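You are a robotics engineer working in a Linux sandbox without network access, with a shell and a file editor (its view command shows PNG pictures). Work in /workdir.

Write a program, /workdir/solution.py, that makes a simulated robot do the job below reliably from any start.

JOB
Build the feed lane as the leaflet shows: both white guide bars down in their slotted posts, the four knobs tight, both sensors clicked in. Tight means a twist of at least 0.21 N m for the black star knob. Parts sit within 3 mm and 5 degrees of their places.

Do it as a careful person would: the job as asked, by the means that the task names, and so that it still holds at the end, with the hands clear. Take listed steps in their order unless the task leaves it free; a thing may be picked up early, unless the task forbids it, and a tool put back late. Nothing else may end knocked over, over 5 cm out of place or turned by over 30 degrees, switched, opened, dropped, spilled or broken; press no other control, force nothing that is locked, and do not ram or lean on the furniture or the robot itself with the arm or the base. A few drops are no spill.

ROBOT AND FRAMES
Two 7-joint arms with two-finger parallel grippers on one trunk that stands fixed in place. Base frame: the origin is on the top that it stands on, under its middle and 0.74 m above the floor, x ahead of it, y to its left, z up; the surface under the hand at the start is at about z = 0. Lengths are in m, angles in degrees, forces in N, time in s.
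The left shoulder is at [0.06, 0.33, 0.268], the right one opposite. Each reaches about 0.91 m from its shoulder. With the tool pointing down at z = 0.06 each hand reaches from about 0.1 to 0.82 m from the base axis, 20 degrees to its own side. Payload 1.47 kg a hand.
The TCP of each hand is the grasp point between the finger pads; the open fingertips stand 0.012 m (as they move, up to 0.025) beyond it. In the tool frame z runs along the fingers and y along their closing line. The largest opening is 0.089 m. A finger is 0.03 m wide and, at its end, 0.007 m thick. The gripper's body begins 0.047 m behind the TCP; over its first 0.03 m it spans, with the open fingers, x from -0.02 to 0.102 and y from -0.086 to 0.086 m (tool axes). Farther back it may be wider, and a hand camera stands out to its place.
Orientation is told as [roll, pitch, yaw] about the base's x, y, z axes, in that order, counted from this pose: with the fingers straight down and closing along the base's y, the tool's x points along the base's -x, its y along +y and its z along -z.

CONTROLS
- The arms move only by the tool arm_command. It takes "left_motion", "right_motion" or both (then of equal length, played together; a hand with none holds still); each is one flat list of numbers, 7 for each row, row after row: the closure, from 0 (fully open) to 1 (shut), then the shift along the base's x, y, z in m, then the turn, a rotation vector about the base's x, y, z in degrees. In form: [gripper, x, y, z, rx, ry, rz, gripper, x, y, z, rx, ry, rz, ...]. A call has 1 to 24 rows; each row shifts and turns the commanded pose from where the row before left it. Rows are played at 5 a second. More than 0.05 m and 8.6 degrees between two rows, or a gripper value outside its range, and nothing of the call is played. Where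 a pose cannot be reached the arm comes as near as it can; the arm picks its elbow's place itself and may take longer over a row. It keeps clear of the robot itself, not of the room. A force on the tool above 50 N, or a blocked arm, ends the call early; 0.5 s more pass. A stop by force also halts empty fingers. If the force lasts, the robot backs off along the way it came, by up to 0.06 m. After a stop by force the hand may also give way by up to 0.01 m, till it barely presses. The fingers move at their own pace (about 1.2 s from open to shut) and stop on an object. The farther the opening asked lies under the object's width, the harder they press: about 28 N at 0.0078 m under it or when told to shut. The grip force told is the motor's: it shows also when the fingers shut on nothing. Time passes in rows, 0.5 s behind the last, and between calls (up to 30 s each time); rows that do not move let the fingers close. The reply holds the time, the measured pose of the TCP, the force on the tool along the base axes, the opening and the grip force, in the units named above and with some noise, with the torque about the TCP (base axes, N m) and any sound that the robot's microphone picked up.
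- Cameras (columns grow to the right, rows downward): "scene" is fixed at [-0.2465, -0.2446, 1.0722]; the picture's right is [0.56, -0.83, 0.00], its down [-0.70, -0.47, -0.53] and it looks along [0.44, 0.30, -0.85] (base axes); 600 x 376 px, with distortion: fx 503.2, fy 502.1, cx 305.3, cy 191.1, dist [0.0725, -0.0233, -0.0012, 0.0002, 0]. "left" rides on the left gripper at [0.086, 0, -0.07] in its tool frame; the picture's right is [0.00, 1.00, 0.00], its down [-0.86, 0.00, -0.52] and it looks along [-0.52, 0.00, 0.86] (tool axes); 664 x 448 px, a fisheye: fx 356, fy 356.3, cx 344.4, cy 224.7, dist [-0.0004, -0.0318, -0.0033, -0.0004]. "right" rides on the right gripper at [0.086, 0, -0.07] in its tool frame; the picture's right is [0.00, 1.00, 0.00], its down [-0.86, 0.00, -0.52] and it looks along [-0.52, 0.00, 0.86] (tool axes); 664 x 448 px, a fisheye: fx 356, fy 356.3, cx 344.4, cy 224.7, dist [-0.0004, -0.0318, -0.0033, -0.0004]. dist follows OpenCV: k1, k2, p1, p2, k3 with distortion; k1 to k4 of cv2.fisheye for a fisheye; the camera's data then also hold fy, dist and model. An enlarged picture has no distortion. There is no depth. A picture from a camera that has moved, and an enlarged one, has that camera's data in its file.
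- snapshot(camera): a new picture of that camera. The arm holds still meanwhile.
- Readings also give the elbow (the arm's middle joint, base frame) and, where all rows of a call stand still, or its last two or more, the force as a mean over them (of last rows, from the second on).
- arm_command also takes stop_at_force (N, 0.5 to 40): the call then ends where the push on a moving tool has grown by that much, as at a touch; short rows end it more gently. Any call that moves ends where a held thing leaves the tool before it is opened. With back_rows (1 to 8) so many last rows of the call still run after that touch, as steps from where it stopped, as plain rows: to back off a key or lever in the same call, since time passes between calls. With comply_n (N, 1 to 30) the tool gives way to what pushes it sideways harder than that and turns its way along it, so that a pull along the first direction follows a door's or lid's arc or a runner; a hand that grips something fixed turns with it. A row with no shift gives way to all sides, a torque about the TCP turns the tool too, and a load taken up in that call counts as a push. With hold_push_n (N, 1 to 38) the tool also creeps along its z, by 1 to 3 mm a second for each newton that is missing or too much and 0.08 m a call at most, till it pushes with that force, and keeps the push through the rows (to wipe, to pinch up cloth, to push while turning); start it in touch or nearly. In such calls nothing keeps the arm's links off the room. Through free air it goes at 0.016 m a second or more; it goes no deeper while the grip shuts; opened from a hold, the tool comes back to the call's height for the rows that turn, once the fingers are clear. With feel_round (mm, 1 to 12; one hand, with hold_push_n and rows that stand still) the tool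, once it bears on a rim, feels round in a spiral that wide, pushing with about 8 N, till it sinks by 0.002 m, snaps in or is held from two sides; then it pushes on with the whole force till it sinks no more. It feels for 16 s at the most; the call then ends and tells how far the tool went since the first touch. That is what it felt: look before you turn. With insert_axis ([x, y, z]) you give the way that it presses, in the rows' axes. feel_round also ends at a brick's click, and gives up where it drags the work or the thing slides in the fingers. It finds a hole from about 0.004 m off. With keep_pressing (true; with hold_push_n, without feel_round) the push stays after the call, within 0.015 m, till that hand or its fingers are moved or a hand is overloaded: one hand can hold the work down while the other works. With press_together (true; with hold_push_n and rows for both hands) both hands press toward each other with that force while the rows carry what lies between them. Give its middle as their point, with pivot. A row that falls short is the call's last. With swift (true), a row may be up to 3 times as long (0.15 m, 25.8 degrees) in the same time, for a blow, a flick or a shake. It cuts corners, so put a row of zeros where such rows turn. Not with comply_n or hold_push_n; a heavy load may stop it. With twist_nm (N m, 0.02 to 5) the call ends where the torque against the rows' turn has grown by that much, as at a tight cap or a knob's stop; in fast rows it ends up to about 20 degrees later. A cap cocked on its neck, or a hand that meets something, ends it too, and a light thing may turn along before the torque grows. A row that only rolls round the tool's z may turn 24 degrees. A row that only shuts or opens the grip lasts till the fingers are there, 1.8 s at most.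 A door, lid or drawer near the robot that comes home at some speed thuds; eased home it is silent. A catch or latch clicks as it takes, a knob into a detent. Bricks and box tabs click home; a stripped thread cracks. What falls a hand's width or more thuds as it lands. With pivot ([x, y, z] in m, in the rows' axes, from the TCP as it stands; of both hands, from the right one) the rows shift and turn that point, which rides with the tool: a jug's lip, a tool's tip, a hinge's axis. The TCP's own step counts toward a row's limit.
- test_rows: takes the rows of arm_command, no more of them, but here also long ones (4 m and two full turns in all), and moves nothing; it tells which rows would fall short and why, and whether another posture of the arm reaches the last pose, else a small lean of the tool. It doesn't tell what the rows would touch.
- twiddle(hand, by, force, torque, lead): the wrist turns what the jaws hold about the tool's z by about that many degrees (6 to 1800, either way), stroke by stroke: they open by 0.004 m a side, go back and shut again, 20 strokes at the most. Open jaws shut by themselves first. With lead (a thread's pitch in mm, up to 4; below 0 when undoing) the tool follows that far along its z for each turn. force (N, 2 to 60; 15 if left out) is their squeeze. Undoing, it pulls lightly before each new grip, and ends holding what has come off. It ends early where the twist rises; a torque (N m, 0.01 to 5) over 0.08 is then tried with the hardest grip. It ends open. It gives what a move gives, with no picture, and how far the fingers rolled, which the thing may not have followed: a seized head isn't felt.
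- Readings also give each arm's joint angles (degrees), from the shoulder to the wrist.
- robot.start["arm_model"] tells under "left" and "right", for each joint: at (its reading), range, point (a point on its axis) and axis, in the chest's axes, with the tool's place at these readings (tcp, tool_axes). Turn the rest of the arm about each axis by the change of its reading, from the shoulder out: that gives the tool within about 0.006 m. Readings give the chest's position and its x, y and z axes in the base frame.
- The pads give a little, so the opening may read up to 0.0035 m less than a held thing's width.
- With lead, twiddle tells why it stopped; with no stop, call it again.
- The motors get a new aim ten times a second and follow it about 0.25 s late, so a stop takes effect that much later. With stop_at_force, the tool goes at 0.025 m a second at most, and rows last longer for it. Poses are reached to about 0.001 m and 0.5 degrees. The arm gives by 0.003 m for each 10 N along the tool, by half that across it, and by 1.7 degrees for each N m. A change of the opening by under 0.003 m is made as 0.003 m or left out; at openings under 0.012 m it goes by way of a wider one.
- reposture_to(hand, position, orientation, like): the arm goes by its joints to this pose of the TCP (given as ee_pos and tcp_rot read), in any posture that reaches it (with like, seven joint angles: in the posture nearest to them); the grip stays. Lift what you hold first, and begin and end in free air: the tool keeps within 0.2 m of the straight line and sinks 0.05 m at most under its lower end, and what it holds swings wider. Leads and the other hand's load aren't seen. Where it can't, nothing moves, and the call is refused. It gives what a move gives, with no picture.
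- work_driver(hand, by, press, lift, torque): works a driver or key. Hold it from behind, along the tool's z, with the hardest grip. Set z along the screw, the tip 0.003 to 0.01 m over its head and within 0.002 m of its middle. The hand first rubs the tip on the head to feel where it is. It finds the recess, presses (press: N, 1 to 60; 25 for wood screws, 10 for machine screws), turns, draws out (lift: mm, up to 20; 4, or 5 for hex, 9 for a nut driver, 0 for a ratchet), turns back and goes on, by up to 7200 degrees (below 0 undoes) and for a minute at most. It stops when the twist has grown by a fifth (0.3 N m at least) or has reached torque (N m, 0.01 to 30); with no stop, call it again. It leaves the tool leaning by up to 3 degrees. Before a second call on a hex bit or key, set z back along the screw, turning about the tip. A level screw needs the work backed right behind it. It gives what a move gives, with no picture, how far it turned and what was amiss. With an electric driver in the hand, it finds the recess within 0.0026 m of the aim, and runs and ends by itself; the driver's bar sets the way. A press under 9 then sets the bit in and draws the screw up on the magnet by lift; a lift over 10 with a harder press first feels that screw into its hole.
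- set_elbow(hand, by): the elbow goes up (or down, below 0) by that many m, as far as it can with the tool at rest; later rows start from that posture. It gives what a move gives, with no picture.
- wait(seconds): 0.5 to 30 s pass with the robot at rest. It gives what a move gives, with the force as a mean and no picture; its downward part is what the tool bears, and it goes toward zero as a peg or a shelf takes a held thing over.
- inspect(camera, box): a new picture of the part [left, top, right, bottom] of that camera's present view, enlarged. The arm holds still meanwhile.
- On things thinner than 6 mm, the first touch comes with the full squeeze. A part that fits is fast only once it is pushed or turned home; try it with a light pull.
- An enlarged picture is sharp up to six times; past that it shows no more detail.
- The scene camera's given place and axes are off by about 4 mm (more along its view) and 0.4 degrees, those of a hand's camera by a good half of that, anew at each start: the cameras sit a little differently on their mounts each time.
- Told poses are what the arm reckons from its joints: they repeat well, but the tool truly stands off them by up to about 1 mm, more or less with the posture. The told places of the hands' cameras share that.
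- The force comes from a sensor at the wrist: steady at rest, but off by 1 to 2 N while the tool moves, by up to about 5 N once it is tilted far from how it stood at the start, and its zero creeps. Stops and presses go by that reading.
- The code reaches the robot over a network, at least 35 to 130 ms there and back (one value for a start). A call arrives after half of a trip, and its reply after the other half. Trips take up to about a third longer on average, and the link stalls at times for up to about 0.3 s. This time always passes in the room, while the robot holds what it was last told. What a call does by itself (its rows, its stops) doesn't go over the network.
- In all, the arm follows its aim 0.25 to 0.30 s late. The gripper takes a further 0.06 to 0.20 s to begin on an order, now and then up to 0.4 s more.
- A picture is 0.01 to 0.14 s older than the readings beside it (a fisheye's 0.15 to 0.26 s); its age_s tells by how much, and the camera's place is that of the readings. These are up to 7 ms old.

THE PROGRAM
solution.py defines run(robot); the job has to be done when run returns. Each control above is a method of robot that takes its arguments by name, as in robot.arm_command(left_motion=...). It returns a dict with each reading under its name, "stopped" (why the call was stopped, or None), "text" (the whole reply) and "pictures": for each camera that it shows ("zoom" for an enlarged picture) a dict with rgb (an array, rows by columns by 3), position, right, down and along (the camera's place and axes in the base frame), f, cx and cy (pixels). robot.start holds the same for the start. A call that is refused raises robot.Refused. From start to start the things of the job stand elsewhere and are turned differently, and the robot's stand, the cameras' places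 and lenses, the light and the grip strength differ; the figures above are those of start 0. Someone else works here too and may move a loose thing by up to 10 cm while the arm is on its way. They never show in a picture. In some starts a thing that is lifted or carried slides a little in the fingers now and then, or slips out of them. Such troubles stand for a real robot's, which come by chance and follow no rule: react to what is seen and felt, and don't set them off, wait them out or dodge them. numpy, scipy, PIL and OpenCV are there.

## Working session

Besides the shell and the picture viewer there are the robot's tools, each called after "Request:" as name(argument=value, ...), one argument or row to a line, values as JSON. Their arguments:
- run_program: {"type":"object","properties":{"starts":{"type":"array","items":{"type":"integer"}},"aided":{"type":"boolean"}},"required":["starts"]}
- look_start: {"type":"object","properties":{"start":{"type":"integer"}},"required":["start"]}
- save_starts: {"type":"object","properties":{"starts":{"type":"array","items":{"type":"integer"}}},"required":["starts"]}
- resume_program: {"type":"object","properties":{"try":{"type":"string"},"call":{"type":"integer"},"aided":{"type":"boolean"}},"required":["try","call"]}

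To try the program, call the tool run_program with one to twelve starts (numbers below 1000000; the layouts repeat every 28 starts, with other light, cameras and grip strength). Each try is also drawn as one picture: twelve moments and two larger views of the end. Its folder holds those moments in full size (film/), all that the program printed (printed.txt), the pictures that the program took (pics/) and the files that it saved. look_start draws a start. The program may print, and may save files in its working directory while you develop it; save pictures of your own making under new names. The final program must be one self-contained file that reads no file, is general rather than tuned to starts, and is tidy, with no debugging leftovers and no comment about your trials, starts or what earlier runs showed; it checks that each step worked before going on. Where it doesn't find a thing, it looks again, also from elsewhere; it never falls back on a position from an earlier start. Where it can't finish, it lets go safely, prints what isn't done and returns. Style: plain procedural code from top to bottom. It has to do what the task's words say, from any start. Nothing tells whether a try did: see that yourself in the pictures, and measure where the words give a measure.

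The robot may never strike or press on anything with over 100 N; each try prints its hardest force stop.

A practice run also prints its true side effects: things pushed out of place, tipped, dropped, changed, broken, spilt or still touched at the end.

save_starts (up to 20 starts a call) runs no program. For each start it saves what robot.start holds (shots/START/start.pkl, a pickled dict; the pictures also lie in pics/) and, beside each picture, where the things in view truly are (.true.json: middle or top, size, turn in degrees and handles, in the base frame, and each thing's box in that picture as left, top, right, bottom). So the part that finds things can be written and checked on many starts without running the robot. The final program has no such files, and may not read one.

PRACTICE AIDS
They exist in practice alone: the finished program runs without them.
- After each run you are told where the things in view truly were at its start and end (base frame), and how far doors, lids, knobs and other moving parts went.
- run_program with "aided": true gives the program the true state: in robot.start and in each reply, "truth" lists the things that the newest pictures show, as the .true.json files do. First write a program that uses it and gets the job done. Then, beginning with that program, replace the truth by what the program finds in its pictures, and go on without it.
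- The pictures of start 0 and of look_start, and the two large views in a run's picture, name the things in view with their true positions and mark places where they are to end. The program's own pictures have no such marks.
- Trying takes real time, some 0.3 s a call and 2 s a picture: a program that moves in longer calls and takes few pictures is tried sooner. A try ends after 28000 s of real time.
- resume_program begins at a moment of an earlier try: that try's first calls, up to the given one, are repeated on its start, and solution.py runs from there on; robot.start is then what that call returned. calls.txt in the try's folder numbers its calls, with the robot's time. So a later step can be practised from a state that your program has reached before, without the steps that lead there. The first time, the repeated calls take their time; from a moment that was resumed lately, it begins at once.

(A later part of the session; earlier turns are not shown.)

```bash
cd /workdir && ls && wc -l src/*.py && cat src/a_geom.py src/b_arm.py
```

```text
__pycache__
armfit.py
bak
build.sh
dbg.py
dev.py
devp.py
e1.py
e10.py
e11.py
e2.py
e3.py
e4.py
e5.py
e6.py
e7.py
e8.py
e9.py
ed.py
explib.py
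iktest.py
kin0.py
kv.py
layouts
lib.py
mastm.py
mont.py
mounts.pkl
o1.txt
o2.txt
offl.py
p1.py
p2.py
p3.py
p4.py
pics
pl.sh
plate_fit.pkl
ra.pkl
rb.pkl
rc.pkl
rd.pkl
runs
self16.pkl
shots
solution.py
src
start0
t1.py
t10.py
t11.py
t12.py
t13.py
t14.py
t15.py
t16.py
t17.py
t18.py
t19.py
t2.py
t20.py
t21.py
t22.py
t23.py
t24.py
t25.py
t3.py
t4.py
t5.py
t6.py
t7.py
t8.py
t9.py
t_col.py
t_self.py
tri.py
truths.py
   65 src/a_geom.py
  195 src/b_arm.py
  282 src/c_move.py
  111 src/d_models.py
  162 src/e_see.py
  232 src/f_find.py
  166 src/g_parts.py
  319 src/h_plan.py
  477 src/i_work.py
 2009 total
"""Builds the feed lane: finds the plate and the parts with the hand cameras, then fits
strips, stop block, posts, guide bars, bridges, knobs and sensors in the leaflet's order."""
from itertools import product
from types import SimpleNamespace

import cv2
import numpy as np
from scipy.optimize import least_squares
from scipy.spatial.transform import Rotation

HANDS = ("left", "right")
cell = SimpleNamespace()        # the robot, its last reply and all that is known about the bench
inv, norm = np.linalg.inv, np.linalg.norm


# ------------------------------------------------------------------ poses (4 x 4 matrices)

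def pose(shift=(0, 0, 0), turn=(0, 0, 0)):
    """A pose from a shift (m) and a rotation vector (degrees)."""
    T = np.eye(4)
    T[:3, :3] = Rotation.from_rotvec(turn, degrees=True).as_matrix()
    T[:3, 3] = shift
    return T


def flat(x=0.0, y=0.0, z=0.0, yaw=0.0):
    return pose((x, y, z), (0, 0, yaw))


def carry(T, points):
    return np.asarray(points) @ T[:3, :3].T + T[:3, 3]


def turn_between(A, B):
    """The rotation vector (base axes, degrees) that turns A into B."""
    return Rotation.from_matrix(B[:3, :3] @ A[:3, :3].T).as_rotvec(degrees=True)


def apart(A, B):
    return norm(B[:3, 3] - A[:3, 3]), norm(turn_between(A, B))


def nudged(T, shift=(0, 0, 0), turn=(0, 0, 0)):
    """T shifted along, and turned on the spot about, the base axes."""
    N = pose(turn=turn) @ T
    N[:3, 3] = T[:3, 3] + shift
    return N


def raised(T, height):
    return nudged(T, (0, 0, height))


def between(A, B, step, angle):
    """Poses on the straight way from A (left out) to B."""
    shift, turn = B[:3, 3] - A[:3, 3], turn_between(A, B)
    n = int(max(1, np.ceil(norm(shift) / step), np.ceil(norm(turn) / angle)))
    return [nudged(A, shift * k / n, turn * k / n) for k in range(1, n + 1)]


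def unit(v):
    return v / np.maximum(norm(v, axis=-1, keepdims=True), 1e-12)


DOWN = pose(turn=(0, 180, 0))   # the tool at orientation [0, 0, 0]


# ------------------------------------------------------------------ the robot's shape

# Capsules (link, end, end, radius) with all joints at zero; x, inward, z from the shoulder.
ARM_CAPSULES = [
    (0, (0, 0, -0.265), (0, 0, -0.13), 0.059),
    (0, (0, 0, -0.13), (0, 0, 0), 0.05),
    (2, (0, 0.03, 0), (0, 0.076, 0), 0.048),
    (2, (0, 0.076, 0), (0, 0.076, 0.105), 0.048),
    (2, (0, 0.076, 0.105), (0, 0, 0.11), 0.047),
    (2, (0, 0, 0.11), (0, 0, 0.19), 0.046),
    (3, (0, 0, 0.19), (0.025, 0.028, 0.27), 0.045),
    (3, (0.0525, 0.028, 0.293), (0.0525, -0.03, 0.293), 0.044),
    (4, (0.0525, -0.075, 0.293), (-0.025, -0.072, 0.375), 0.042),
    (4, (-0.025, -0.072, 0.375), (-0.025, 0, 0.38), 0.042),
    (4, (-0.025, 0, 0.38), (-0.025, 0, 0.48), 0.041),
    (5, (-0.025, 0, 0.48), (-0.025, -0.06, 0.56), 0.034),
    (5, (-0.025, -0.06, 0.59), (-0.025, -0.055, 0.6355), 0.036),
    (6, (-0.025, 0, 0.6355), (-0.101, 0, 0.66), 0.041),
    (6, (-0.101, 0, 0.645), (-0.101, 0, 0.725), 0.040)]
# The camera mast between the arms, in the base frame.
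MAST_CAPSULES = [((0, 0, 0), (0, 0, 0.02), 0.054), ((0, 0, 0.05), (0, 0, 0.08), 0.036),
                 *(((0.02, y, 0.102), (0.064, y, 0.102), 0.012) for y in (-0.017, 0, 0.017)),
                 ((-0.085, 0, 0.105), (0, 0, 0.102), 0.033), ((0, 0, 0.12), (-0.16, 0, 0.73), 0.022),
                 ((-0.16, 0, 0.73), (-0.16, 0, 0.85), 0.022), ((-0.13, -0.04, 0.84), (-0.13, 0.04, 0.84), 0.055)]
# The gripper's housing and camera as spheres (x, y, z, radius) in the tool frame.
HOUSING = np.array([(0, 0, -0.128, 0.041), (0, 0.016, -0.097, 0.035), (0, -0.016, -0.097, 0.035),
                    (0, -0.033, -0.067, 0.023), (0, -0.011, -0.067, 0.023), (0, 0.011, -0.067, 0.023),
                    (0, 0.033, -0.067, 0.023), (-0.038, 0, -0.105, 0.025), (0.06, 0, -0.105, 0.013),
                    (0.089, 0, -0.077, 0.021)])
FULL_GAP = 0.0888
PAIRS_APART = {0: 4, 2: 5, 3: 6, 4: 7}      # link: the first later link that can meet it


def beads(a, b, radius):
    points = np.linspace(a, b, int(np.ceil(norm(np.subtract(a, b)) / (0.8 * radius))) + 1)
    return np.c_[points, np.full(len(points), radius)]


def tip_reach(gap):
    """How far the fingertips stand beyond the TCP; the fingers swing on 55 mm links."""
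    return np.sqrt(0.055 ** 2 - (gap / 2 - 0.009) ** 2) - 0.0302


def finger_spheres(gap):
    tip = tip_reach(gap)
    rows = [(x, r, back, r) for back, r, xs in ((0.0035, 0.0035, (-0.012, -0.004, 0.004, 0.012)),
                                                (0.010, 0.005, (-0.011, 0, 0.011)),
                                                (0.019, 0.007, (-0.009, 0, 0.009)),
                                                (0.031, 0.0095, (-0.007, 0.007)),
                                                (0.045, 0.013, (-0.004, 0.004))) for x in xs]
    rows += [(0, 0.024, 0.062, 0.016), (0, 0.024, 0.083, 0.016)]
    return np.array([(x, side * (gap / 2 + out), tip - back, r) for x, out, back, r in rows for side in (-1, 1)])


def build_arm(hand):
    """Joint axes, tool and body spheres of one arm, with all joints turned back to zero."""
    told = cell.robot.start["arm_model"][hand]
    chest = np.array(cell.robot.start["chest position"])
    T, points, axes = np.eye(4), [], []
    for point, axis, angle in zip(told["point"] + chest, unit(np.array(told["axis"])), told["at"]):
        points.append(carry(T, point))
        axes.append(T[:3, :3] @ axis)
        T = T @ pose(point, -angle * axis) @ pose(-point)
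    tool = pose(told["tcp"] + chest)
    tool[:3, :3] = Rotation.from_matrix(np.array(told["tool_axes"]).T).as_matrix()
    mirror = np.array([1, -np.sign(points[0][1]), 1])
    groups = [(link, beads(points[0] + mirror * a, points[0] + mirror * b, r)) for link, a, b, r in ARM_CAPSULES]
    return SimpleNamespace(points=np.array(points), axes=np.array(axes), tool=T @ tool,
                           limits=np.array(told["range"], float), spheres=np.vstack([s for _, s in groups]),
                           links=np.concatenate([[link] * len(s) for link, s in groups]))


def link_poses(hand, Q):
    """How each link has moved from its zero place, for postures Q (n x 7, degrees)."""
    arm, a = cell.arms[hand], np.radians(Q)[..., None, None]
    K = np.cross(np.eye(3), arm.axes[:, None])
    steps = np.tile(np.eye(4), (len(Q), 8, 1, 1))
    R = np.eye(3) + np.sin(a) * K + (1 - np.cos(a)) * (K @ K)
    steps[:, 1:, :3, :3] = R
    steps[:, 1:, :3, 3] = arm.points - (R @ arm.points[..., None])[..., 0]
    for k in range(2, 8):
        steps[:, k] = steps[:, k - 1] @ steps[:, k]
    return steps


def tool_poses(hand, Q):
    return link_poses(hand, np.atleast_2d(Q))[:, 7] @ cell.arms[hand].tool


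def step_toward(hand, Q, T, damping):
    """One least-norm step of postures Q toward tool pose T, and the error before it."""
    arm, links = cell.arms[hand], link_poses(hand, Q)
    tool = links[:, 7] @ arm.tool
    axes = (links[:, :7, :3, :3] @ arm.axes[..., None])[..., 0]
    points = (links[:, :7, :3, :3] @ arm.points[..., None])[..., 0] + links[:, :7, :3, 3]
    J = np.concatenate([np.cross(axes, tool[:, None, :3, 3] - points), 0.3 * axes], axis=2)
    error = np.c_[T[:3, 3] - tool[:, :3, 3],
                  0.3 * Rotation.from_matrix(T[:3, :3] @ tool[:, :3, :3].transpose(0, 2, 1)).as_rotvec()]
    pull = np.linalg.solve(J.transpose(0, 2, 1) @ J + damping ** 2 * np.eye(6), error[..., None])
    step = np.degrees((J @ pull)[..., 0])
    return step / np.maximum(1, np.abs(step).max(axis=1, keepdims=True) / 25), norm(error, axis=1)


def postures_for(hand, T, count):
    """Postures that reach tool pose T: from the present one and from scattered ones."""
    arm = cell.arms[hand]
    low, high = arm.limits[:, 0] + 5, arm.limits[:, 1] - 5
    reach = T[:3, 3] - arm.points[0]
    facing = np.degrees(np.arctan2(reach[1], reach[0])) * arm.axes[0, 2]
    Q = np.array([facing, -10, 0, 115, 0, 70, 0]) + cell.rng.normal(size=(count, 7)) * (35, 30, 35, 25, 25, 25, 90)
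    Q[count // 2:] = cell.rng.uniform((-175, -100, -175, 60, -175, -60, -175), (175, 60, 175, 175, 175, 120, 175),
                                      (count - count // 2, 7))
    Q[0] = joints(hand)
    for damping in [0.05] * 16 + [0.01] * 14:
        step, error = step_toward(hand, Q, T, damping)
        Q += step
        Q[:, ::2] = (Q[:, ::2] + 180) % 360 - 180
        Q[:, 1::2] = np.clip(Q[:, 1::2], low[1::2], high[1::2])
    return Q[(error < 5e-4) & (Q >= low).all(axis=1) & (Q <= high).all(axis=1) & (Q[:, 3] > 30)]


def follow(hand, Q, poses):
    """The postures that the arm takes along straight moves through the poses (steps x n x 7),
    and for which of the starting postures Q that goes smoothly."""
    limits = cell.arms[hand].limits
    way, smooth = [Q], np.ones(len(Q), bool)
    for A, B in zip(poses, poses[1:]):
        for T in between(A, B, 0.012, 6):
            before = Q
            for _ in range(2):
                step, error = step_toward(hand, Q, T, 0.004)
                Q = Q + step
            smooth &= (error < 0.002) & (np.abs(Q - before).max(axis=1) < 14) & (Q[:, 3] > 29)
            smooth &= ((Q > limits[:, 0] + 3) & (Q < limits[:, 1] - 3)).all(axis=1)
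            way.append(Q)
    return np.array(way), smooth


def hand_spheres(gap, load=None):
    """The gripper, and what it holds, as spheres in the tool frame."""
    return np.vstack([HOUSING, finger_spheres(gap)] + ([] if load is None else [load]))


def body_spheres(hand, Q, gripper):
    """Middles (n x spheres x 3), radii and link numbers of the whole arm in postures Q."""
    arm, links = cell.arms[hand], link_poses(hand, Q)
    local = np.vstack([arm.spheres[:, :3], carry(arm.tool, gripper[:, :3])])
    owner = np.r_[arm.links, np.full(len(gripper), 7)]
    middles = np.empty((len(Q), len(local), 3))
    for k in np.unique(owner):
        middles[:, owner == k] = local[owner == k] @ links[:, k, :3, :3].transpose(0, 2, 1) + links[:, k, None, :3, 3]
    return middles, np.r_[arm.spheres[:, 3], gripper[:, 3]], owner


def present_spheres(hand, loaded=True):
    gripper = present_gripper(hand) if loaded else hand_spheres(finger_gap(hand))
    middles, radii, owner = body_spheres(hand, joints(hand)[None], gripper)
    return np.c_[middles[0], radii], owner


def sphere_gap(A, ra, B, rb):
    squared = (A ** 2).sum(-1)[..., :, None] + (B ** 2).sum(-1)[..., None, :] - 2 * A @ np.swapaxes(B, -1, -2)
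    return (np.sqrt(np.maximum(squared, 0)) - ra[:, None] - rb).min(axis=(-1, -2))


def box_gaps(points, boxes):
    """Signed distance from each point to the nearest of the boxes, each a (pose, half sizes)."""
    gaps = np.full(points.shape[:-1], 1.0)
    for T, half in boxes:
        near = np.abs(points[..., 2] - T[2, 3]) < np.abs(T[2, :3]) @ half + 0.12
        if near.any():
            d = np.abs((points[near] - T[:3, 3]) @ T[:3, :3]) - half
            gaps[near] = np.minimum(gaps[near], norm(np.maximum(d, 0), axis=-1) + np.minimum(d.max(axis=-1), 0))
    return gaps


def room_gaps(points, boxes):
    """Distance to the walls, the bench top and the boxes."""
    return np.minimum.reduce([cell.wall_x - points[..., 0], points[..., 1] - cell.wall_y, points[..., 2],
                              box_gaps(points, boxes)])


def clearances(hand, Q, gripper, boxes, others):
    """Room to spare in postures Q: of the links and of the hand to the surroundings, and of both
    to the robot itself. `others` are the spheres of the mast and the other arm."""
    middles, radii, owner = body_spheres(hand, Q, gripper)
    free = room_gaps(middles, boxes) - radii
    moving = owner > 0
    own = [sphere_gap(middles[:, moving], radii[moving], others[:, :3], others[:, 3])]
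    for link, later in PAIRS_APART.items():
        own.append(sphere_gap(middles[:, owner == link], radii[owner == link],
                              middles[:, owner >= later], radii[owner >= later]))
    return free[:, moving & (owner < 7)].min(axis=1), free[:, owner == 7].min(axis=1), np.min(own, axis=0)
```

```bash
cd /workdir && cat src/c_move.py src/h_plan.py
```

```text
# ------------------------------------------------------------------ moving

LINK_ROOM, SELF_ROOM, TRAVEL_ROOM = 0.018, 0.012, 0.02
# For each joint: the range in which the arm works easily, and how many degrees outside it count as one unit of cost.
EASY = np.array([(-130, 130, 15), (-55, 55, 12), (-90, 90, 60), (35, 162, 6), (-80, 80, 30), (20, 120, 12), (-160, 160, 10)])
PARKINGS = np.array([(0, -20, 0, 105, 0, 95, 0), (-45, -20, 0, 105, 0, 95, 0), (-85, -20, 0, 105, 0, 95, 0),
                     (0, -25, 0, 60, 0, 100, 0), (20, -20, -20, 40, 0, 60, 0), (60, -18, -60, 35, 0, 30, 0),
                     (90, -40, 0, 45, 0, 45, 0), (100, 15, 70, 40, 0, 45, 0), (160, 25, 0, 50, 0, 60, 0)], float)


class Trouble(Exception):
    """A step did not go as planned."""


class Refusal(Trouble):
    """The robot would not do a call, and nothing moved."""


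def other(hand):
    return HANDS[hand == "left"]


def joints(hand):
    return np.array(cell.reply[hand + "_joint angles"], float)


def tcp(hand):
    T = pose(cell.reply[hand + "_ee_pos"])
    T[:3, :3] = Rotation.from_euler("xyz", cell.reply[hand + "_tcp_rot"], degrees=True).as_matrix() @ DOWN[:3, :3]
    return T


def finger_gap(hand):
    return cell.reply[hand + "_finger_gap"]


def force(hand):
    return np.array(cell.reply.get(hand + "_mean force", cell.reply[hand + "_wrist_force"]), float)


def torque(hand):
    return np.array(cell.reply[hand + "_torque"], float)


def call(control, **arguments):
    """Runs a control that gives readings, and tells why it was stopped, if it was."""
    try:
        cell.reply = getattr(cell.robot, control)(**arguments)
    except cell.robot.Refused as refusal:
        raise Refusal(f"{control} was refused: {refusal}") from None
    return cell.reply["stopped"]


def rows_through(hand, poses, step, angle):
    rows, A = [], cell.aim[hand]
    for B in poses:
        for T in between(A, B, step, angle):
            rows.append([cell.closure[hand], *(T[:3, 3] - A[:3, 3]), *turn_between(A, T)])
            A = T
    return rows


def play(hand, rows, **options):
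    """Plays rows, keeps track of the commanded pose, and tells why they were stopped, if they were."""
    for first in range(0, len(rows), 24):
        batch, aim = np.array(rows[first:first + 24]), cell.aim[hand]
        stopped = call("arm_command", **{hand + "_motion": batch.ravel().tolist()}, **options)
        for row in batch:
            aim = nudged(aim, row[1:4], row[4:])
        now = tcp(hand)
        trust = 0.75 if not stopped and apart(aim, now)[0] < 0.0015 and "hold_push_n" not in options else 0
        cell.aim[hand] = nudged(now, trust * (aim[:3, 3] - now[:3, 3]), trust * turn_between(now, aim))
        if stopped:
            return stopped
    return None


def still(hand, count=1):
    return [[cell.closure[hand], 0, 0, 0, 0, 0, 0]] * count


def glide(hand, *poses, step=0.03, slack=0.006):
    """Straight moves through free air."""
    stopped = play(hand, rows_through(hand, poses, step, 8) + still(hand))
    if stopped or apart(tcp(hand), poses[-1])[0] > slack:
        log("SHORT", joints(hand), (tcp(hand) - poses[-1])[:3, 3] * 1000, force(hand), extras())  # dbg
        raise Trouble(stopped or "the arm fell short of its aim")


def set_gap(hand, gap):
    cell.closure[hand] = float(np.clip(1 - gap / FULL_GAP, 0, 1))
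    play(hand, still(hand))


def other_spheres(hand, movable=False):
    """The mast and the other arm; of an arm that may yet make way, only its column."""
    spheres, owner = present_spheres(other(hand))
    spheres[:, 3] += 0.005
    return np.vstack([cell.mast, spheres[owner == 0] if movable else spheres])


def awkwardness(Q):
    return (np.maximum(np.maximum(EASY[:, 0] - Q, Q - EASY[:, 1]), 0) / EASY[:, 2]).sum(axis=-1)


def ways_along(hand, Q, move, others, slack=0.0):
    """The clear ways (n x steps x 7) through a move's poses that begin at postures Q, and the cost of each."""
    gripper = hand_spheres(move.gap)
    ways, smooth = follow(hand, Q, move.poses)
    ways = ways[:, smooth].transpose(1, 0, 2)
    if not len(ways):
        return ways, np.zeros(0)
    links, _, own = (c.reshape(len(ways), -1).min(axis=1)
                     for c in clearances(hand, ways.reshape(-1, 7), gripper, move.boxes, others))
    cost = awkwardness(ways).max(axis=1) + 40 * np.maximum(0.06 - links, 0) + 12 * np.maximum(1 - own / 0.045, 0) ** 2
    clear = (links > LINK_ROOM - slack) & (own > SELF_ROOM - slack / 2)
    return ways[clear], cost[clear]


def plan_route(hand, move, near=None):
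    """The best postures for a move: straight stretches through its poses with the fingers at its gap,
    clear of its boxes. None if there are none."""
    gripper, others = hand_spheres(move.gap), other_spheres(hand, movable=True)
    middles = np.array([carry(T, gripper[:, :3]) for T in move.poses])
    if (room_gaps(middles, move.boxes) - gripper[:, 3]).min() < 0.0005 or wrist_reach(hand, move).max() > 0.72:
        return None
    Q = postures_for(hand, move.poses[0], 48)
    if len(Q):
        links, _, own = clearances(hand, Q, gripper, move.boxes, others)
        Q = Q[(links > LINK_ROOM) & (own > SELF_ROOM)]
    ways, costs = ways_along(hand, Q, move, others) if len(Q) else ((), ())
    if not len(ways):
        return None
    effort = np.abs(ways[:, 0] - (joints(hand) if near is None else near)) @ (1, 1, 1, 1, 1.5, 1, 0.3) / 150
    best = np.argmin(costs + effort + np.abs(ways[:, 0, [2, 4]]).sum(axis=1) / 150)
    return SimpleNamespace(hand=hand, move=move, way=ways[best], cost=costs[best])


def wrist_reach(hand, move):
    return norm([carry(T, (0, 0, -0.247)) - cell.arms[hand].points[0] for T in move.poses], axis=1)


def joint_line(a, b):
    return np.linspace(a, b, int(np.abs((b - a) * (1, 1, 1, 1, 0.7, 0.7, 0.5)).max() / 2.5) + 2)


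def plan_travel(hand, goal, detour):
    """A clear way by the joints to posture `goal`: straight, else by two trees that grow together."""
    start, gripper, boxes, others = joints(hand), present_gripper(hand), travel_boxes(), other_spheres(hand)
    ends = np.array([start, goal])
    at_ends = np.array(clearances(hand, ends, gripper, boxes, others)) - 0.003
    wanted = np.array([[LINK_ROOM + 0.008], [TRAVEL_ROOM], [SELF_ROOM + 0.017]])
    if at_ends[2, 1] < 0:
        raise Trouble("the robot is in its own way")
    slant = np.degrees(np.arccos(np.clip(-tool_poses(hand, ends)[:, 2, 2], -1, 1))).max()
    most_slant = slant + 50 if cell.held[hand] else 181

    def clear(Q):
        from_ends = np.abs(Q[:, None] - ends).max(axis=2)
        needed = np.minimum(wanted, (at_ends[:, None] + 0.001 * from_ends).min(axis=2))
        upright = -tool_poses(hand, Q)[:, 2, 2] > np.cos(np.radians(min(most_slant, 180))) - 1e-6
        return (np.array(clearances(hand, Q, gripper, boxes, others)) >= needed).all(axis=0) & upright

    def grow(tree, target):
        nearest = min(range(len(tree)), key=lambda k: norm((tree[k][0] - target)[:6]))
        line = joint_line(tree[nearest][0], target)
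        good = int(np.cumprod(clear(line)).sum())
        if good == len(line) or good > 4:
            tree.append((line[-1] if good == len(line) else line[good - 3], nearest))
        return good == len(line)

    def branch(tree):
        k, way = len(tree) - 1, []
        while k is not None:
            way.append(tree[k][0])
            k = tree[k][1]
        return way

    trees, limits = ([(start, None)], [(goal, None)]), cell.arms[hand].limits - (-6, 6)
    limits[3, 0] = 32
    for _ in range(40 if detour else 1):
        corners = [np.clip((start + goal) / 2 + cell.rng.normal(size=7) * 25, *limits.T)] * detour + [goal]
        if all(clear(joint_line(a, b)).all() for a, b in zip([start] + corners, corners)):
            return corners
    for attempt in range(700):
        a, b = trees[attempt % 2], trees[1 - attempt % 2]
        sample = start + cell.rng.uniform() * (goal - start) + cell.rng.normal(size=7) * min(12 + attempt / 3, 70)
        size = len(a)
        grow(a, np.clip(sample, *limits.T))
        if len(a) > size and grow(b, a[-1][0]):
            way = branch(trees[0])[::-1] + branch(trees[1])[1:]
            break
    else:
        raise Trouble("no clear way for the arm")
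    for _ in range(2):
        points = np.vstack([way[0]] + [np.linspace(p, q, 5)[1:] for p, q in zip(way, way[1:])])
        k, way = 0, [points[0]]
        while k < len(points) - 1:
            k = next(j for j in range(len(points) - 1, k, -1)
                     if j == k + 1 or clear(joint_line(points[k], points[j])).all())
            way.append(points[k])
        way.reverse()
    return way[1:]


def reposture(hand, posture):
    T = tool_poses(hand, posture)[0]
    angles = Rotation.from_matrix(T[:3, :3] @ DOWN[:3, :3].T).as_euler("xyz", degrees=True)
    stopped = call("reposture_to", hand=hand, position=T[:3, 3].tolist(), orientation=angles.tolist(),
                   like=posture.tolist())
    cell.aim[hand] = tcp(hand) if stopped else T
    if stopped:
        raise Trouble(stopped)


def go_by_joints(hand, corners, stride):
    """Follows a planned way in short legs, for as long as the arm keeps to it."""
    for corner in corners:
        start = joints(hand)
        legs = int(np.abs((corner - start) * (1, 1, 1, 1, 0.7, 0.7, 0.35)).max() / stride) + 1
        for posture in np.linspace(start, corner, legs + 1)[1:]:
            before = joints(hand)  # dbg
            try:
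                reposture(hand, posture)
            except Refusal:
                log("REFUSED", hand, joints(hand), posture, joints(other(hand)))  # dbg
                return
            if posture_error(hand, posture) > 0.04:
                log("STRAYED", hand, before, posture, joints(hand), posture_error(hand, posture))  # dbg
                return


def travel(hand, goal, good_enough):
    """Takes the tool to where a posture has it, until the posture that the arm ends in is good enough.
    Where the robot does not follow the plan, it goes by other ways and in shorter legs."""
    for attempt in range(5):
        go_by_joints(hand, plan_travel(hand, goal, detour=attempt > 1), 25 if attempt else 50)
        distance, angle = apart(tcp(hand), tool_poses(hand, goal)[0])
        if distance < 0.005 and angle < 3 and good_enough():
            return
        log("again", hand, goal, joints(hand), distance, angle)  # dbg
    raise Trouble("the arm did not take the planned posture")


def posture_error(hand, posture):
    """How far any part of the arm is from where that posture would have it."""
    middles = body_spheres(hand, np.array([joints(hand), posture]), HOUSING)[0]
    return norm(middles[0] - middles[1], axis=1).max()


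def make_way(hand, way, sight):
    """Parks the other arm if it stands near the postures that this one is about to take, or in its sight."""
    idle, gripper = other(hand), present_gripper(hand)
    middles, radii, owner = body_spheres(hand, np.vstack([joint_line(joints(hand), way[0])[::3], way[::2]]), gripper)
    swept, radii = middles[:, owner > 0].reshape(-1, 3), np.tile(radii[owner > 0], len(middles))
    swept, radii = np.vstack([swept, sight[:, :3]]), np.r_[radii, sight[:, 3] - 0.04]
    Q = np.vstack([joints(idle), PARKINGS])
    Q[:, 6] = Q[0, 6]
    parked, sizes, owner = body_spheres(idle, Q, present_gripper(idle))
    room = np.array([sphere_gap(p[owner > 0], sizes[owner > 0], swept, radii) for p in parked])
    cost = np.abs(Q - Q[0]).sum(axis=1) / 200 - 100 * np.minimum(room, 0.06)
    spare = np.min(clearances(idle, Q[1:], present_gripper(idle), travel_boxes(), other_spheres(idle)), axis=0)
    best = np.argmin(np.where(np.r_[True, spare > 0.028], cost, np.inf))
    if best:
        travel(idle, Q[best], lambda: posture_error(idle, Q[best]) < 0.08)


def go_to(route, sight=np.zeros((0, 4))):
    """Brings the arm to the beginning of a route, in a posture from which it can follow it."""
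    hand = route.hand
    cell.trying = hand, route.move.tool
    if not cell.held[hand] and finger_gap(hand) > route.move.gap + 0.003:
        set_gap(hand, route.move.gap)
    make_way(hand, route.way, sight)
    travel(hand, route.way[0], lambda: len(ways_along(hand, joints(hand)[None], route.move, other_spheres(hand), 0.006)[0]))
    rows = rows_through(hand, route.move.poses[1:], 0.12, 45)
    verdict = rows and cell.robot.test_rows(**{hand + "_motion": np.ravel(rows).tolist()})["text"]
    if verdict and "fall short" in verdict:
        log("TEST", joints(hand), route.move.tool[:3, 3], verdict)  # dbg
        raise Trouble("the arm cannot make the planned move")


# ------------------------------------------------------------------ planning grasps

ORDER = ("strip", "block", "post", "bar", "bridge", "knob", "sensor")
CLEAR_HEIGHT = LAYER + 0.03
ALL_ROUND = range(0, 360, 30)
SYMMETRIES = {"post": (0,), "knob": ALL_ROUND, "sensor": ALL_ROUND}
# Ways to hold a part for fitting: its kind, the turns about its z at which the fingers close on it, its width there,
# the tool's tilts, where the fingertips go (along the tool's x, and up), and a cost.
GRIPS = [("strip", (0, 180), 0.018, (0, 15, -15), (0.04, -0.002), 0),
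         ("block", (90, 270), 0.0216, (0, 15, -15), (0, 0.013), 0),
         ("post", (0, 180), 0.034, (0, 15, -15, 30, -30), (0, 0.022), 0),
         ("post", (90, 270), 0.04, (15, -15, 30, -30), (0, 0.022), 2),      # a tilted pad spans the slot
         ("bar", (0, 180), 0.0216, (0, 15, -15), (0, 0.013), 0),
         ("bridge", (90, 270), 0.044, (0, 15, -15), (0, -0.004), 0),
         ("knob", ALL_ROUND, 0.03, (0,), (0, -0.004), 0),
         ("sensor", ALL_ROUND, 0.021, (0, 45, -45, 55, -55), (0, 0.005), 0)]


def seats(kind):
    """Where the parts of a kind belong, in the plate's frame."""
    middle = POCKET_FLOOR + SHAPES[kind].half[2]
    post_top = POCKET_FLOOR + 2 * SHAPES["post"].half[2]
    bridge_top = post_top + 2 * SHAPES["bridge"].half[2]
    return {"strip": [flat(x, 0, middle, 90) for x in (-0.02, 0.02)],
            "block": [flat(0, -0.165, middle, 90)],
            "post": [flat(x, y, middle, -90 * np.sign(y)) for x, y in CORNERS * (0.052, 0.159)],
            "bar": [flat(x, 0, PLATE_TOP + SHAPES["bar"].half[2], 90) for x in (0.052, -0.052)],
            "bridge": [flat(0, y, (post_top + bridge_top) / 2, 90) for y in (-0.166, 0.166)],
            "knob": [flat(x, y, bridge_top + SHAPES["knob"].half[2]) for x, y in STUDS],
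            "sensor": [flat(0, y, bridge_top + 0.003) for y in (-0.166, 0.166)]}[kind]


def tilted_tool(tips, tilt, width):
    """The tool with its fingertips at a point, closing along y and tilted about that line."""
    return pose(tips, (0, tilt, 0)) @ DOWN @ pose((0, 0, -tip_reach(width)))


def seat_grasps(kind):
    """Ways to hold a part while it is fitted, as poses of the tool in the part's frame."""
    found = []
    for _, turns, width, tilts, (along, height), cost in (grip for grip in GRIPS if grip[0] == kind):
        for tilt, turn in product(tilts, turns):
            if kind == "sensor":        # the pads stay off the flange
                tips = (0, 0, height - 0.001 * bool(tilt) + 0.0077 * abs(np.tan(np.radians(tilt))))
            else:                       # the pads' lower corner stays at one height
                tips = (-along, 0, height + 0.0135 * abs(np.sin(np.radians(tilt))))
            found.append(SimpleNamespace(tool=flat(yaw=turn) @ tilted_tool(tips, tilt, width), width=width, cost=cost))
    return found


def bench_grasps(part):
    """Ways to hold a thing, however it rests, for moving it about the bench."""
    half, found = SHAPES[part.kind].half, []
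    round_about_z = SHAPES[part.kind].spins and abs(part.pose[2, 2]) > 0.9
    for T in [part.pose @ flat(yaw=turn) for turn in (range(0, 180, 30) if round_about_z else (0,))]:
        top = T[2, 3] + np.abs(T[2, :3]) @ half
        for axis in (1,) if round_about_z else range(3):
            width = 2 * half[axis]
            if width > 0.07 or abs(T[2, axis]) > 0.3 or (part.kind, axis) == ("post", 0) and abs(T[2, 2]) > 0.9:
                continue
            heading = np.degrees(np.arctan2(T[1, axis], T[0, axis]))
            for turn, tilt, aside in product((90, -90), range(-60, 61, 15), (0, 0.007, -0.007)):
                lean = np.sin(np.radians(tilt))
                tips = (aside - 0.008 * lean, 0, max(top - 0.03, 0.0025) + 0.0135 * abs(lean))
                tool = inv(part.pose) @ flat(*T[:2, 3], 0, heading + turn) @ tilted_tool(tips, tilt, width)
                if (box_gaps(carry(tool, HOUSING[:, :3]), [(pose(), half)]) - HOUSING[:, 3]).min() > 0.004:
                    found.append(SimpleNamespace(tool=tool, width=width, cost=100 * abs(aside) + 20 * width))
    return found


def slant_of(T):
    return np.degrees(np.arccos(np.clip(-T[2, 2], -1, 1)))


def backed(T, distance):
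    return T @ pose((0, 0, -distance))


def cleared(T, spheres):
    """T raised until the spheres, given in its frame, are over everything on the bench."""
    return raised(T, max(CLEAR_HEIGHT - (carry(T, spheres[:, :3])[:, 2] - spheres[:, 3]).min(), 0.002))


def hand_room(poses, gripper, boxes):
    """The least gap that the hand keeps on its way through the poses; it may skim the bench."""
    steps = [poses[0]] + [T for A, B in zip(poses, poses[1:]) for T in between(A, B, 0.012, 5)]
    middles, radii = np.array([carry(T, gripper[:, :3]) for T in steps]), gripper[:, 3]
    columns = np.vstack([cell.mast] + [arm.spheres[arm.links == 0] for arm in cell.arms.values()])
    return min((box_gaps(middles, boxes) - radii).min(), 10 * (middles[..., 2] - radii).min(),
               sphere_gap(middles, radii, columns[:, :3], columns[:, 3]).min() - SELF_ROOM)


def setbacks(hand, move):
    """How often this move has gone wrong before."""
    differences = [apart(T, move.tool) for failed, T in cell.setbacks if failed == hand]
    return sum(distance < 0.03 and angle < 20 for distance, angle in differences)


def strain(hand, move):
    """Grows as a move comes too near to the shoulder or to the end of the arm's reach, and with each setback."""
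    distances = wrist_reach(hand, move)
    return np.inf if distances.max() > 0.72 else \
        30 * max(distances.max() - 0.6, 0.25 - distances.min(), 0) + distances.mean() + 4 * setbacks(hand, move)


def near_boxes(part, T):
    return [(B, half) for B, half in obstacles(part) if box_gaps(T[None, :3, 3], [(B, half + (0, 0, 1))])[0] < 0.4]


def lookout(start, points):
    """The nearest pose, level with `start`, from which the hand's camera has the points in view."""
    poses = [nudged(start, unit(start[:3, 0] * (1, 1, 0)) * shift) for shift in np.arange(0, 0.11, 0.015)]
    return next((T for T in poses if project(lens_at(HANDS[0], T), points)[:, 1].min() > 20), poses[-1])


def pick_move(part, grasp, T):
    """How the hand looks at a part at pose T, comes to it and leaves with it; None if it has no room."""
    tool = T @ grasp.tool
    if slant_of(tool) > 62:
        return None
    load, boxes = load_spheres(part.kind, inv(grasp.tool)), near_boxes(part, tool)
    if hand_room([tool], hand_spheres(grasp.width + 0.008), boxes) < 0.0015:
        return None
    for spare, back in product((0.018, 0.012, 0.008), (0.04, 0.11)):
        gripper, out = hand_spheres(grasp.width + spare), backed(tool, back)
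        start, loaded = cleared(out, gripper), np.vstack([gripper, load])
        room = hand_room([start, out, tool], gripper, boxes)
        if room < (0.0015 if spare < 0.01 else 0.004):
            continue
        lifts = [raised(tool, 0.01), cleared(tool, loaded)]
        if slant_of(tool) > 5 and hand_room(lifts, loaded, boxes) < 0.001:
            lifts = [lifts[0], raised(out, 0.01), cleared(out, loaded)]
            if hand_room(lifts, load, boxes) < 0.001:
                continue
        return SimpleNamespace(poses=[lookout(start, corners_of(part.kind, T)), start, out, tool, *lifts], tool=tool,
                               gap=grasp.width + spare, grasp=grasp, boxes=boxes, routes={},
                               cost=grasp.cost + slant_cost(tool) - 200 * min(room, 0.012) - 50 * spare)
    return None


def place_move(part, grasp, T):
    """How the hand sets a part down at pose T and leaves it; None if it has no room."""
    tool = T @ grasp.tool
    if slant_of(tool) > 62:
        return None
    gripper, boxes = hand_spheres(grasp.width + 0.008), near_boxes(part, tool)
    start = cleared(tool, np.vstack([gripper, load_spheres(part.kind, inv(grasp.tool))]))
    poses = [start, tool, backed(tool, 0.04), cleared(backed(tool, 0.04), gripper)]
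    room = hand_room(poses, gripper, boxes)
    return None if room < 0.001 else SimpleNamespace(poses=poses, tool=tool, gap=grasp.width + 0.008, goal=T, boxes=boxes,
                                                     routes={}, cost=slant_cost(tool) - 100 * min(room, 0.012))


def slant_cost(tool):
    return slant_of(tool) / 15 + (slant_of(tool) / 30) ** 2


def route_of(hand, move, near=None):
    if hand not in move.routes:
        move.routes[hand] = plan_route(hand, move, near)
    return move.routes[hand]


def easiest(options, tries=30):
    """The routes of the option (cost, hand, moves) that is cheapest with the arm's postures counted in, or None."""
    def least_cost(option):
        cost, hand, moves = option
        return cost + sum(getattr(move.routes[hand], "cost", np.inf) for move in moves if hand in move.routes)

    best, least = None, np.inf
    for _ in range(min(tries, len(options))):
        options = sorted(options, key=least_cost)
        _, hand, moves = option = options.pop(0)
        if least_cost(option) >= least - 0.5:
            break
        routes = [route_of(hand, moves[0])]
        routes += [route_of(hand, move, routes[0].way[-1]) for move in moves[1:] if routes[0]]
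        if least_cost(option) < least:
            best, least = routes, least_cost(option)
    return best


def picks_of(part, grasps, T):
    """The hands and moves that can take a part from pose T, the easiest first."""
    moves = [move for move in (pick_move(part, grasp, T) for grasp in grasps) if move]
    options = [(move.cost + strain(hand, move), hand, move) for move in moves for hand in HANDS if setbacks(hand, move) < 2]
    return sorted((option for option in options if np.isfinite(option[0])), key=lambda option: option[0])


def turned_copies(kind, T):
    return [T @ flat(yaw=turn) for turn in SYMMETRIES.get(kind, (0, 180))]


def plan_transfer(part, picks, goals, tries=30):
    """The easiest of the picks after which the same hand can set the part down at one of the goals."""
    options = []
    for cost, hand, pick in picks:
        for place in filter(None, (place_move(part, pick.grasp, goal) for goal in goals)):
            turn = apart(pick.tool, place.tool)[1]
            options.append((cost + place.cost + strain(hand, place) + turn / 200, hand, (pick, place)))
    routes = easiest(options, tries)
    return routes and SimpleNamespace(route=routes[0], goals=goals, cost=sum(route.cost for route in routes))


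def plan_fitting(part, T, seat, tries=30):
    return plan_transfer(part, picks_of(part, seat_grasps(part.kind), T), turned_copies(part.kind, seat), tries)


def free_spots(part, target):
    """Places on free bench, those between the arms and toward the target first."""
    xs, ys = np.arange(0.13, cell.wall_x - 0.14, 0.015), cell.plate[1, 3] + np.arange(-0.54, 0.55, 0.015)
    points = np.stack(np.meshgrid(xs, ys, [0.005]), axis=-1).reshape(-1, 3)
    room = box_gaps(points, obstacles(part)) - np.sort(SHAPES[part.kind].half)[1 - (part.kind == "bar")]
    columns = np.array([(0.03, 0, 0)] + [arm.points[0] * (1, 1, 0) for arm in cell.arms.values()])
    crowding = np.maximum(0.2 - norm(points[:, None] - columns, axis=2).min(axis=1), 0)
    cost = np.abs(points[:, 1] - target[1] / 3) + 0.3 * np.abs(points[:, 0] - 0.3) + 2 * crowding - 5 * np.minimum(room, 0.07)
    chosen = []
    for k in np.argsort(cost):
        if room[k] > 0.02 and all(norm(points[k, :2] - c) > 0.08 for c in chosen):
            chosen.append(points[k, :2])
    return chosen[:10]


def resting_poses(part, spot):
    """Poses at a spot on the bench: upright, and as the part rests now if that is otherwise."""
    half, up = SHAPES[part.kind].half, np.argmax(np.abs(part.pose[2, :3]))
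    level = Rotation.align_vectors([np.sign(part.pose[2, up]) * np.array([0, 0, 1])], [part.pose[:3, up]])[0]
    rests = [flat(z=half[2])]
    if part.pose[2, 2] < 0.9:
        rests.append(nudged(part.pose, (0, 0, half[up]) - part.pose[:3, 3], level.as_rotvec(degrees=True)))
    poses = [flat(*spot, 0, yaw) @ rest for rest in rests for yaw in (0, 90, 180, 270, 45, 135, 225, 315)]
    return [T for T in poses if room_for(part.kind, T, obstacles(part)) > 0.018]


def reachable_picks(part, T):
    """Yields a few different picks that can be made of a part that rests, as it does now, at pose T."""
    counts = {}
    for option in picks_of(part, seat_grasps(part.kind) + bench_grasps(part), T)[:160]:
        _, hand, move = option
        sort = hand, T[2, 2] < 0.9 and move.grasp.tool[2, 2] < -0.4
        if counts.get(sort, 0) < 3 and route_of(hand, move):
            counts[sort] = counts.get(sort, 0) + 1 / max(route_of(hand, move).cost - 1, 1)
            yield option


def can_take(part, T):
    return any(reachable_picks(part, T))


def at_its_turn(planner, part, *arguments):
    """Plans for the time when all the kinds that come before this part are fitted."""
    parts, earlier = cell.parts, ORDER[:ORDER.index(part.kind)]
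    cell.parts = [p for p in parts if p.kind not in earlier] + \
        [SimpleNamespace(kind=kind, pose=cell.plate @ T, seat=n) for kind in earlier for n, T in enumerate(seats(kind))]
    plan = planner(part, *arguments)
    cell.parts = parts
    return plan


def plan_relay(part, seat):
    """A transfer to a place on the bench from which the part can go to its seat; its cost counts both ways."""
    picks, plans = list(reachable_picks(part, part.pose)), []
    for spot in free_spots(part, seat[:3, 3]) if picks else ():
        for T in resting_poses(part, spot):
            plan = plan_transfer(part, picks, [T], 10)
            onward = plan and at_its_turn(plan_fitting, part, T, seat, 4)
            if onward:
                plan.cost += onward.cost + (T[2, 2] < 0.9)
                plans.append(plan)
                if min(p.cost for p in plans) < 1 + len(plans):
                    return min(plans, key=lambda p: p.cost)
    return min(plans, key=lambda p: p.cost, default=None)


def plan_drag(part):
    """A route to press on a low part with the shut fingers and slide it to where it can be taken, or None."""
    top, boxes, gripper = corners_of(part.kind, part.pose)[:, 2].max(), near_boxes(part, part.pose), hand_spheres(0)
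    here, shifts = room_for(part.kind, part.pose, boxes), []
    for length, heading in product((0.02, 0.035, 0.06, 0.09, 0.12), range(0, 360, 15)) if top < 0.035 else ():
        shift = length * flat(yaw=heading)[:3, 0]
        rooms = [room_for(part.kind, nudged(part.pose, k * shift), boxes) for k in np.linspace(0.1, 1, 10)]
        rolls = part.kind == "strip" and abs(shift @ part.pose[:3, 0]) < 0.84 * length
        if min(rooms) > min(here, 0.004) - 0.0005 and not rolls:
            shifts.append((0.2 * length - min(rooms[-1], 0.04), shift))
    for _, shift in sorted(shifts, key=lambda option: option[0])[:40]:
        if not can_take(part, nudged(part.pose, shift)):
            continue
        options = []
        for tilt, yaw in product((0, 20, -20, 40, -40), range(0, 360, 30)):
            corner = 0.0135 * np.sign(tilt) * pose(turn=(0, tilt, 0))[:3, 0]
            tool = flat(*part.pose[:2, 3], top, yaw) @ tilted_tool(-corner, tilt, 0)
            start = cleared(tool, gripper)
            poses = [lookout(start, corners_of(part.kind, part.pose)), start, tool, nudged(tool, shift), nudged(start, shift)]
            if hand_room(poses, gripper, boxes) > 0.003:
                move = SimpleNamespace(poses=poses, tool=tool, gap=0, boxes=boxes, routes={}, shift=shift)
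                options += [(slant_cost(tool) + strain(hand, move), hand, (move,)) for hand in HANDS]
        routes = easiest(options, 60)
        if routes:
            return routes[0]
    return None


def plan_reach(part, height, gap, roll=0):
    """A route that takes the fingertips straight down on a fitted part, to a height over its middle,
    with room to roll that far each way."""
    options = []
    for yaw in range(0, 360, 15):
        tool = part.pose @ flat(yaw=yaw) @ tilted_tool((0, 0, height), 0, gap)
        poses = [cleared(tool, hand_spheres(gap)), tool, tool @ flat(yaw=roll), tool @ flat(yaw=-roll)]
        move = SimpleNamespace(poses=poses, tool=tool, gap=gap, boxes=near_boxes(part, tool), routes={})
        options += [(strain(hand, move) + apart(tcp(hand), tool)[0] + apart(tcp(hand), tool)[1] / 200, hand, (move,))
                    for hand in HANDS]
    routes = easiest(options)
    if not routes:
        cell.setbacks = []
        raise Trouble(f"the {part.kind} cannot be reached on its seat")
    return routes[0]
```

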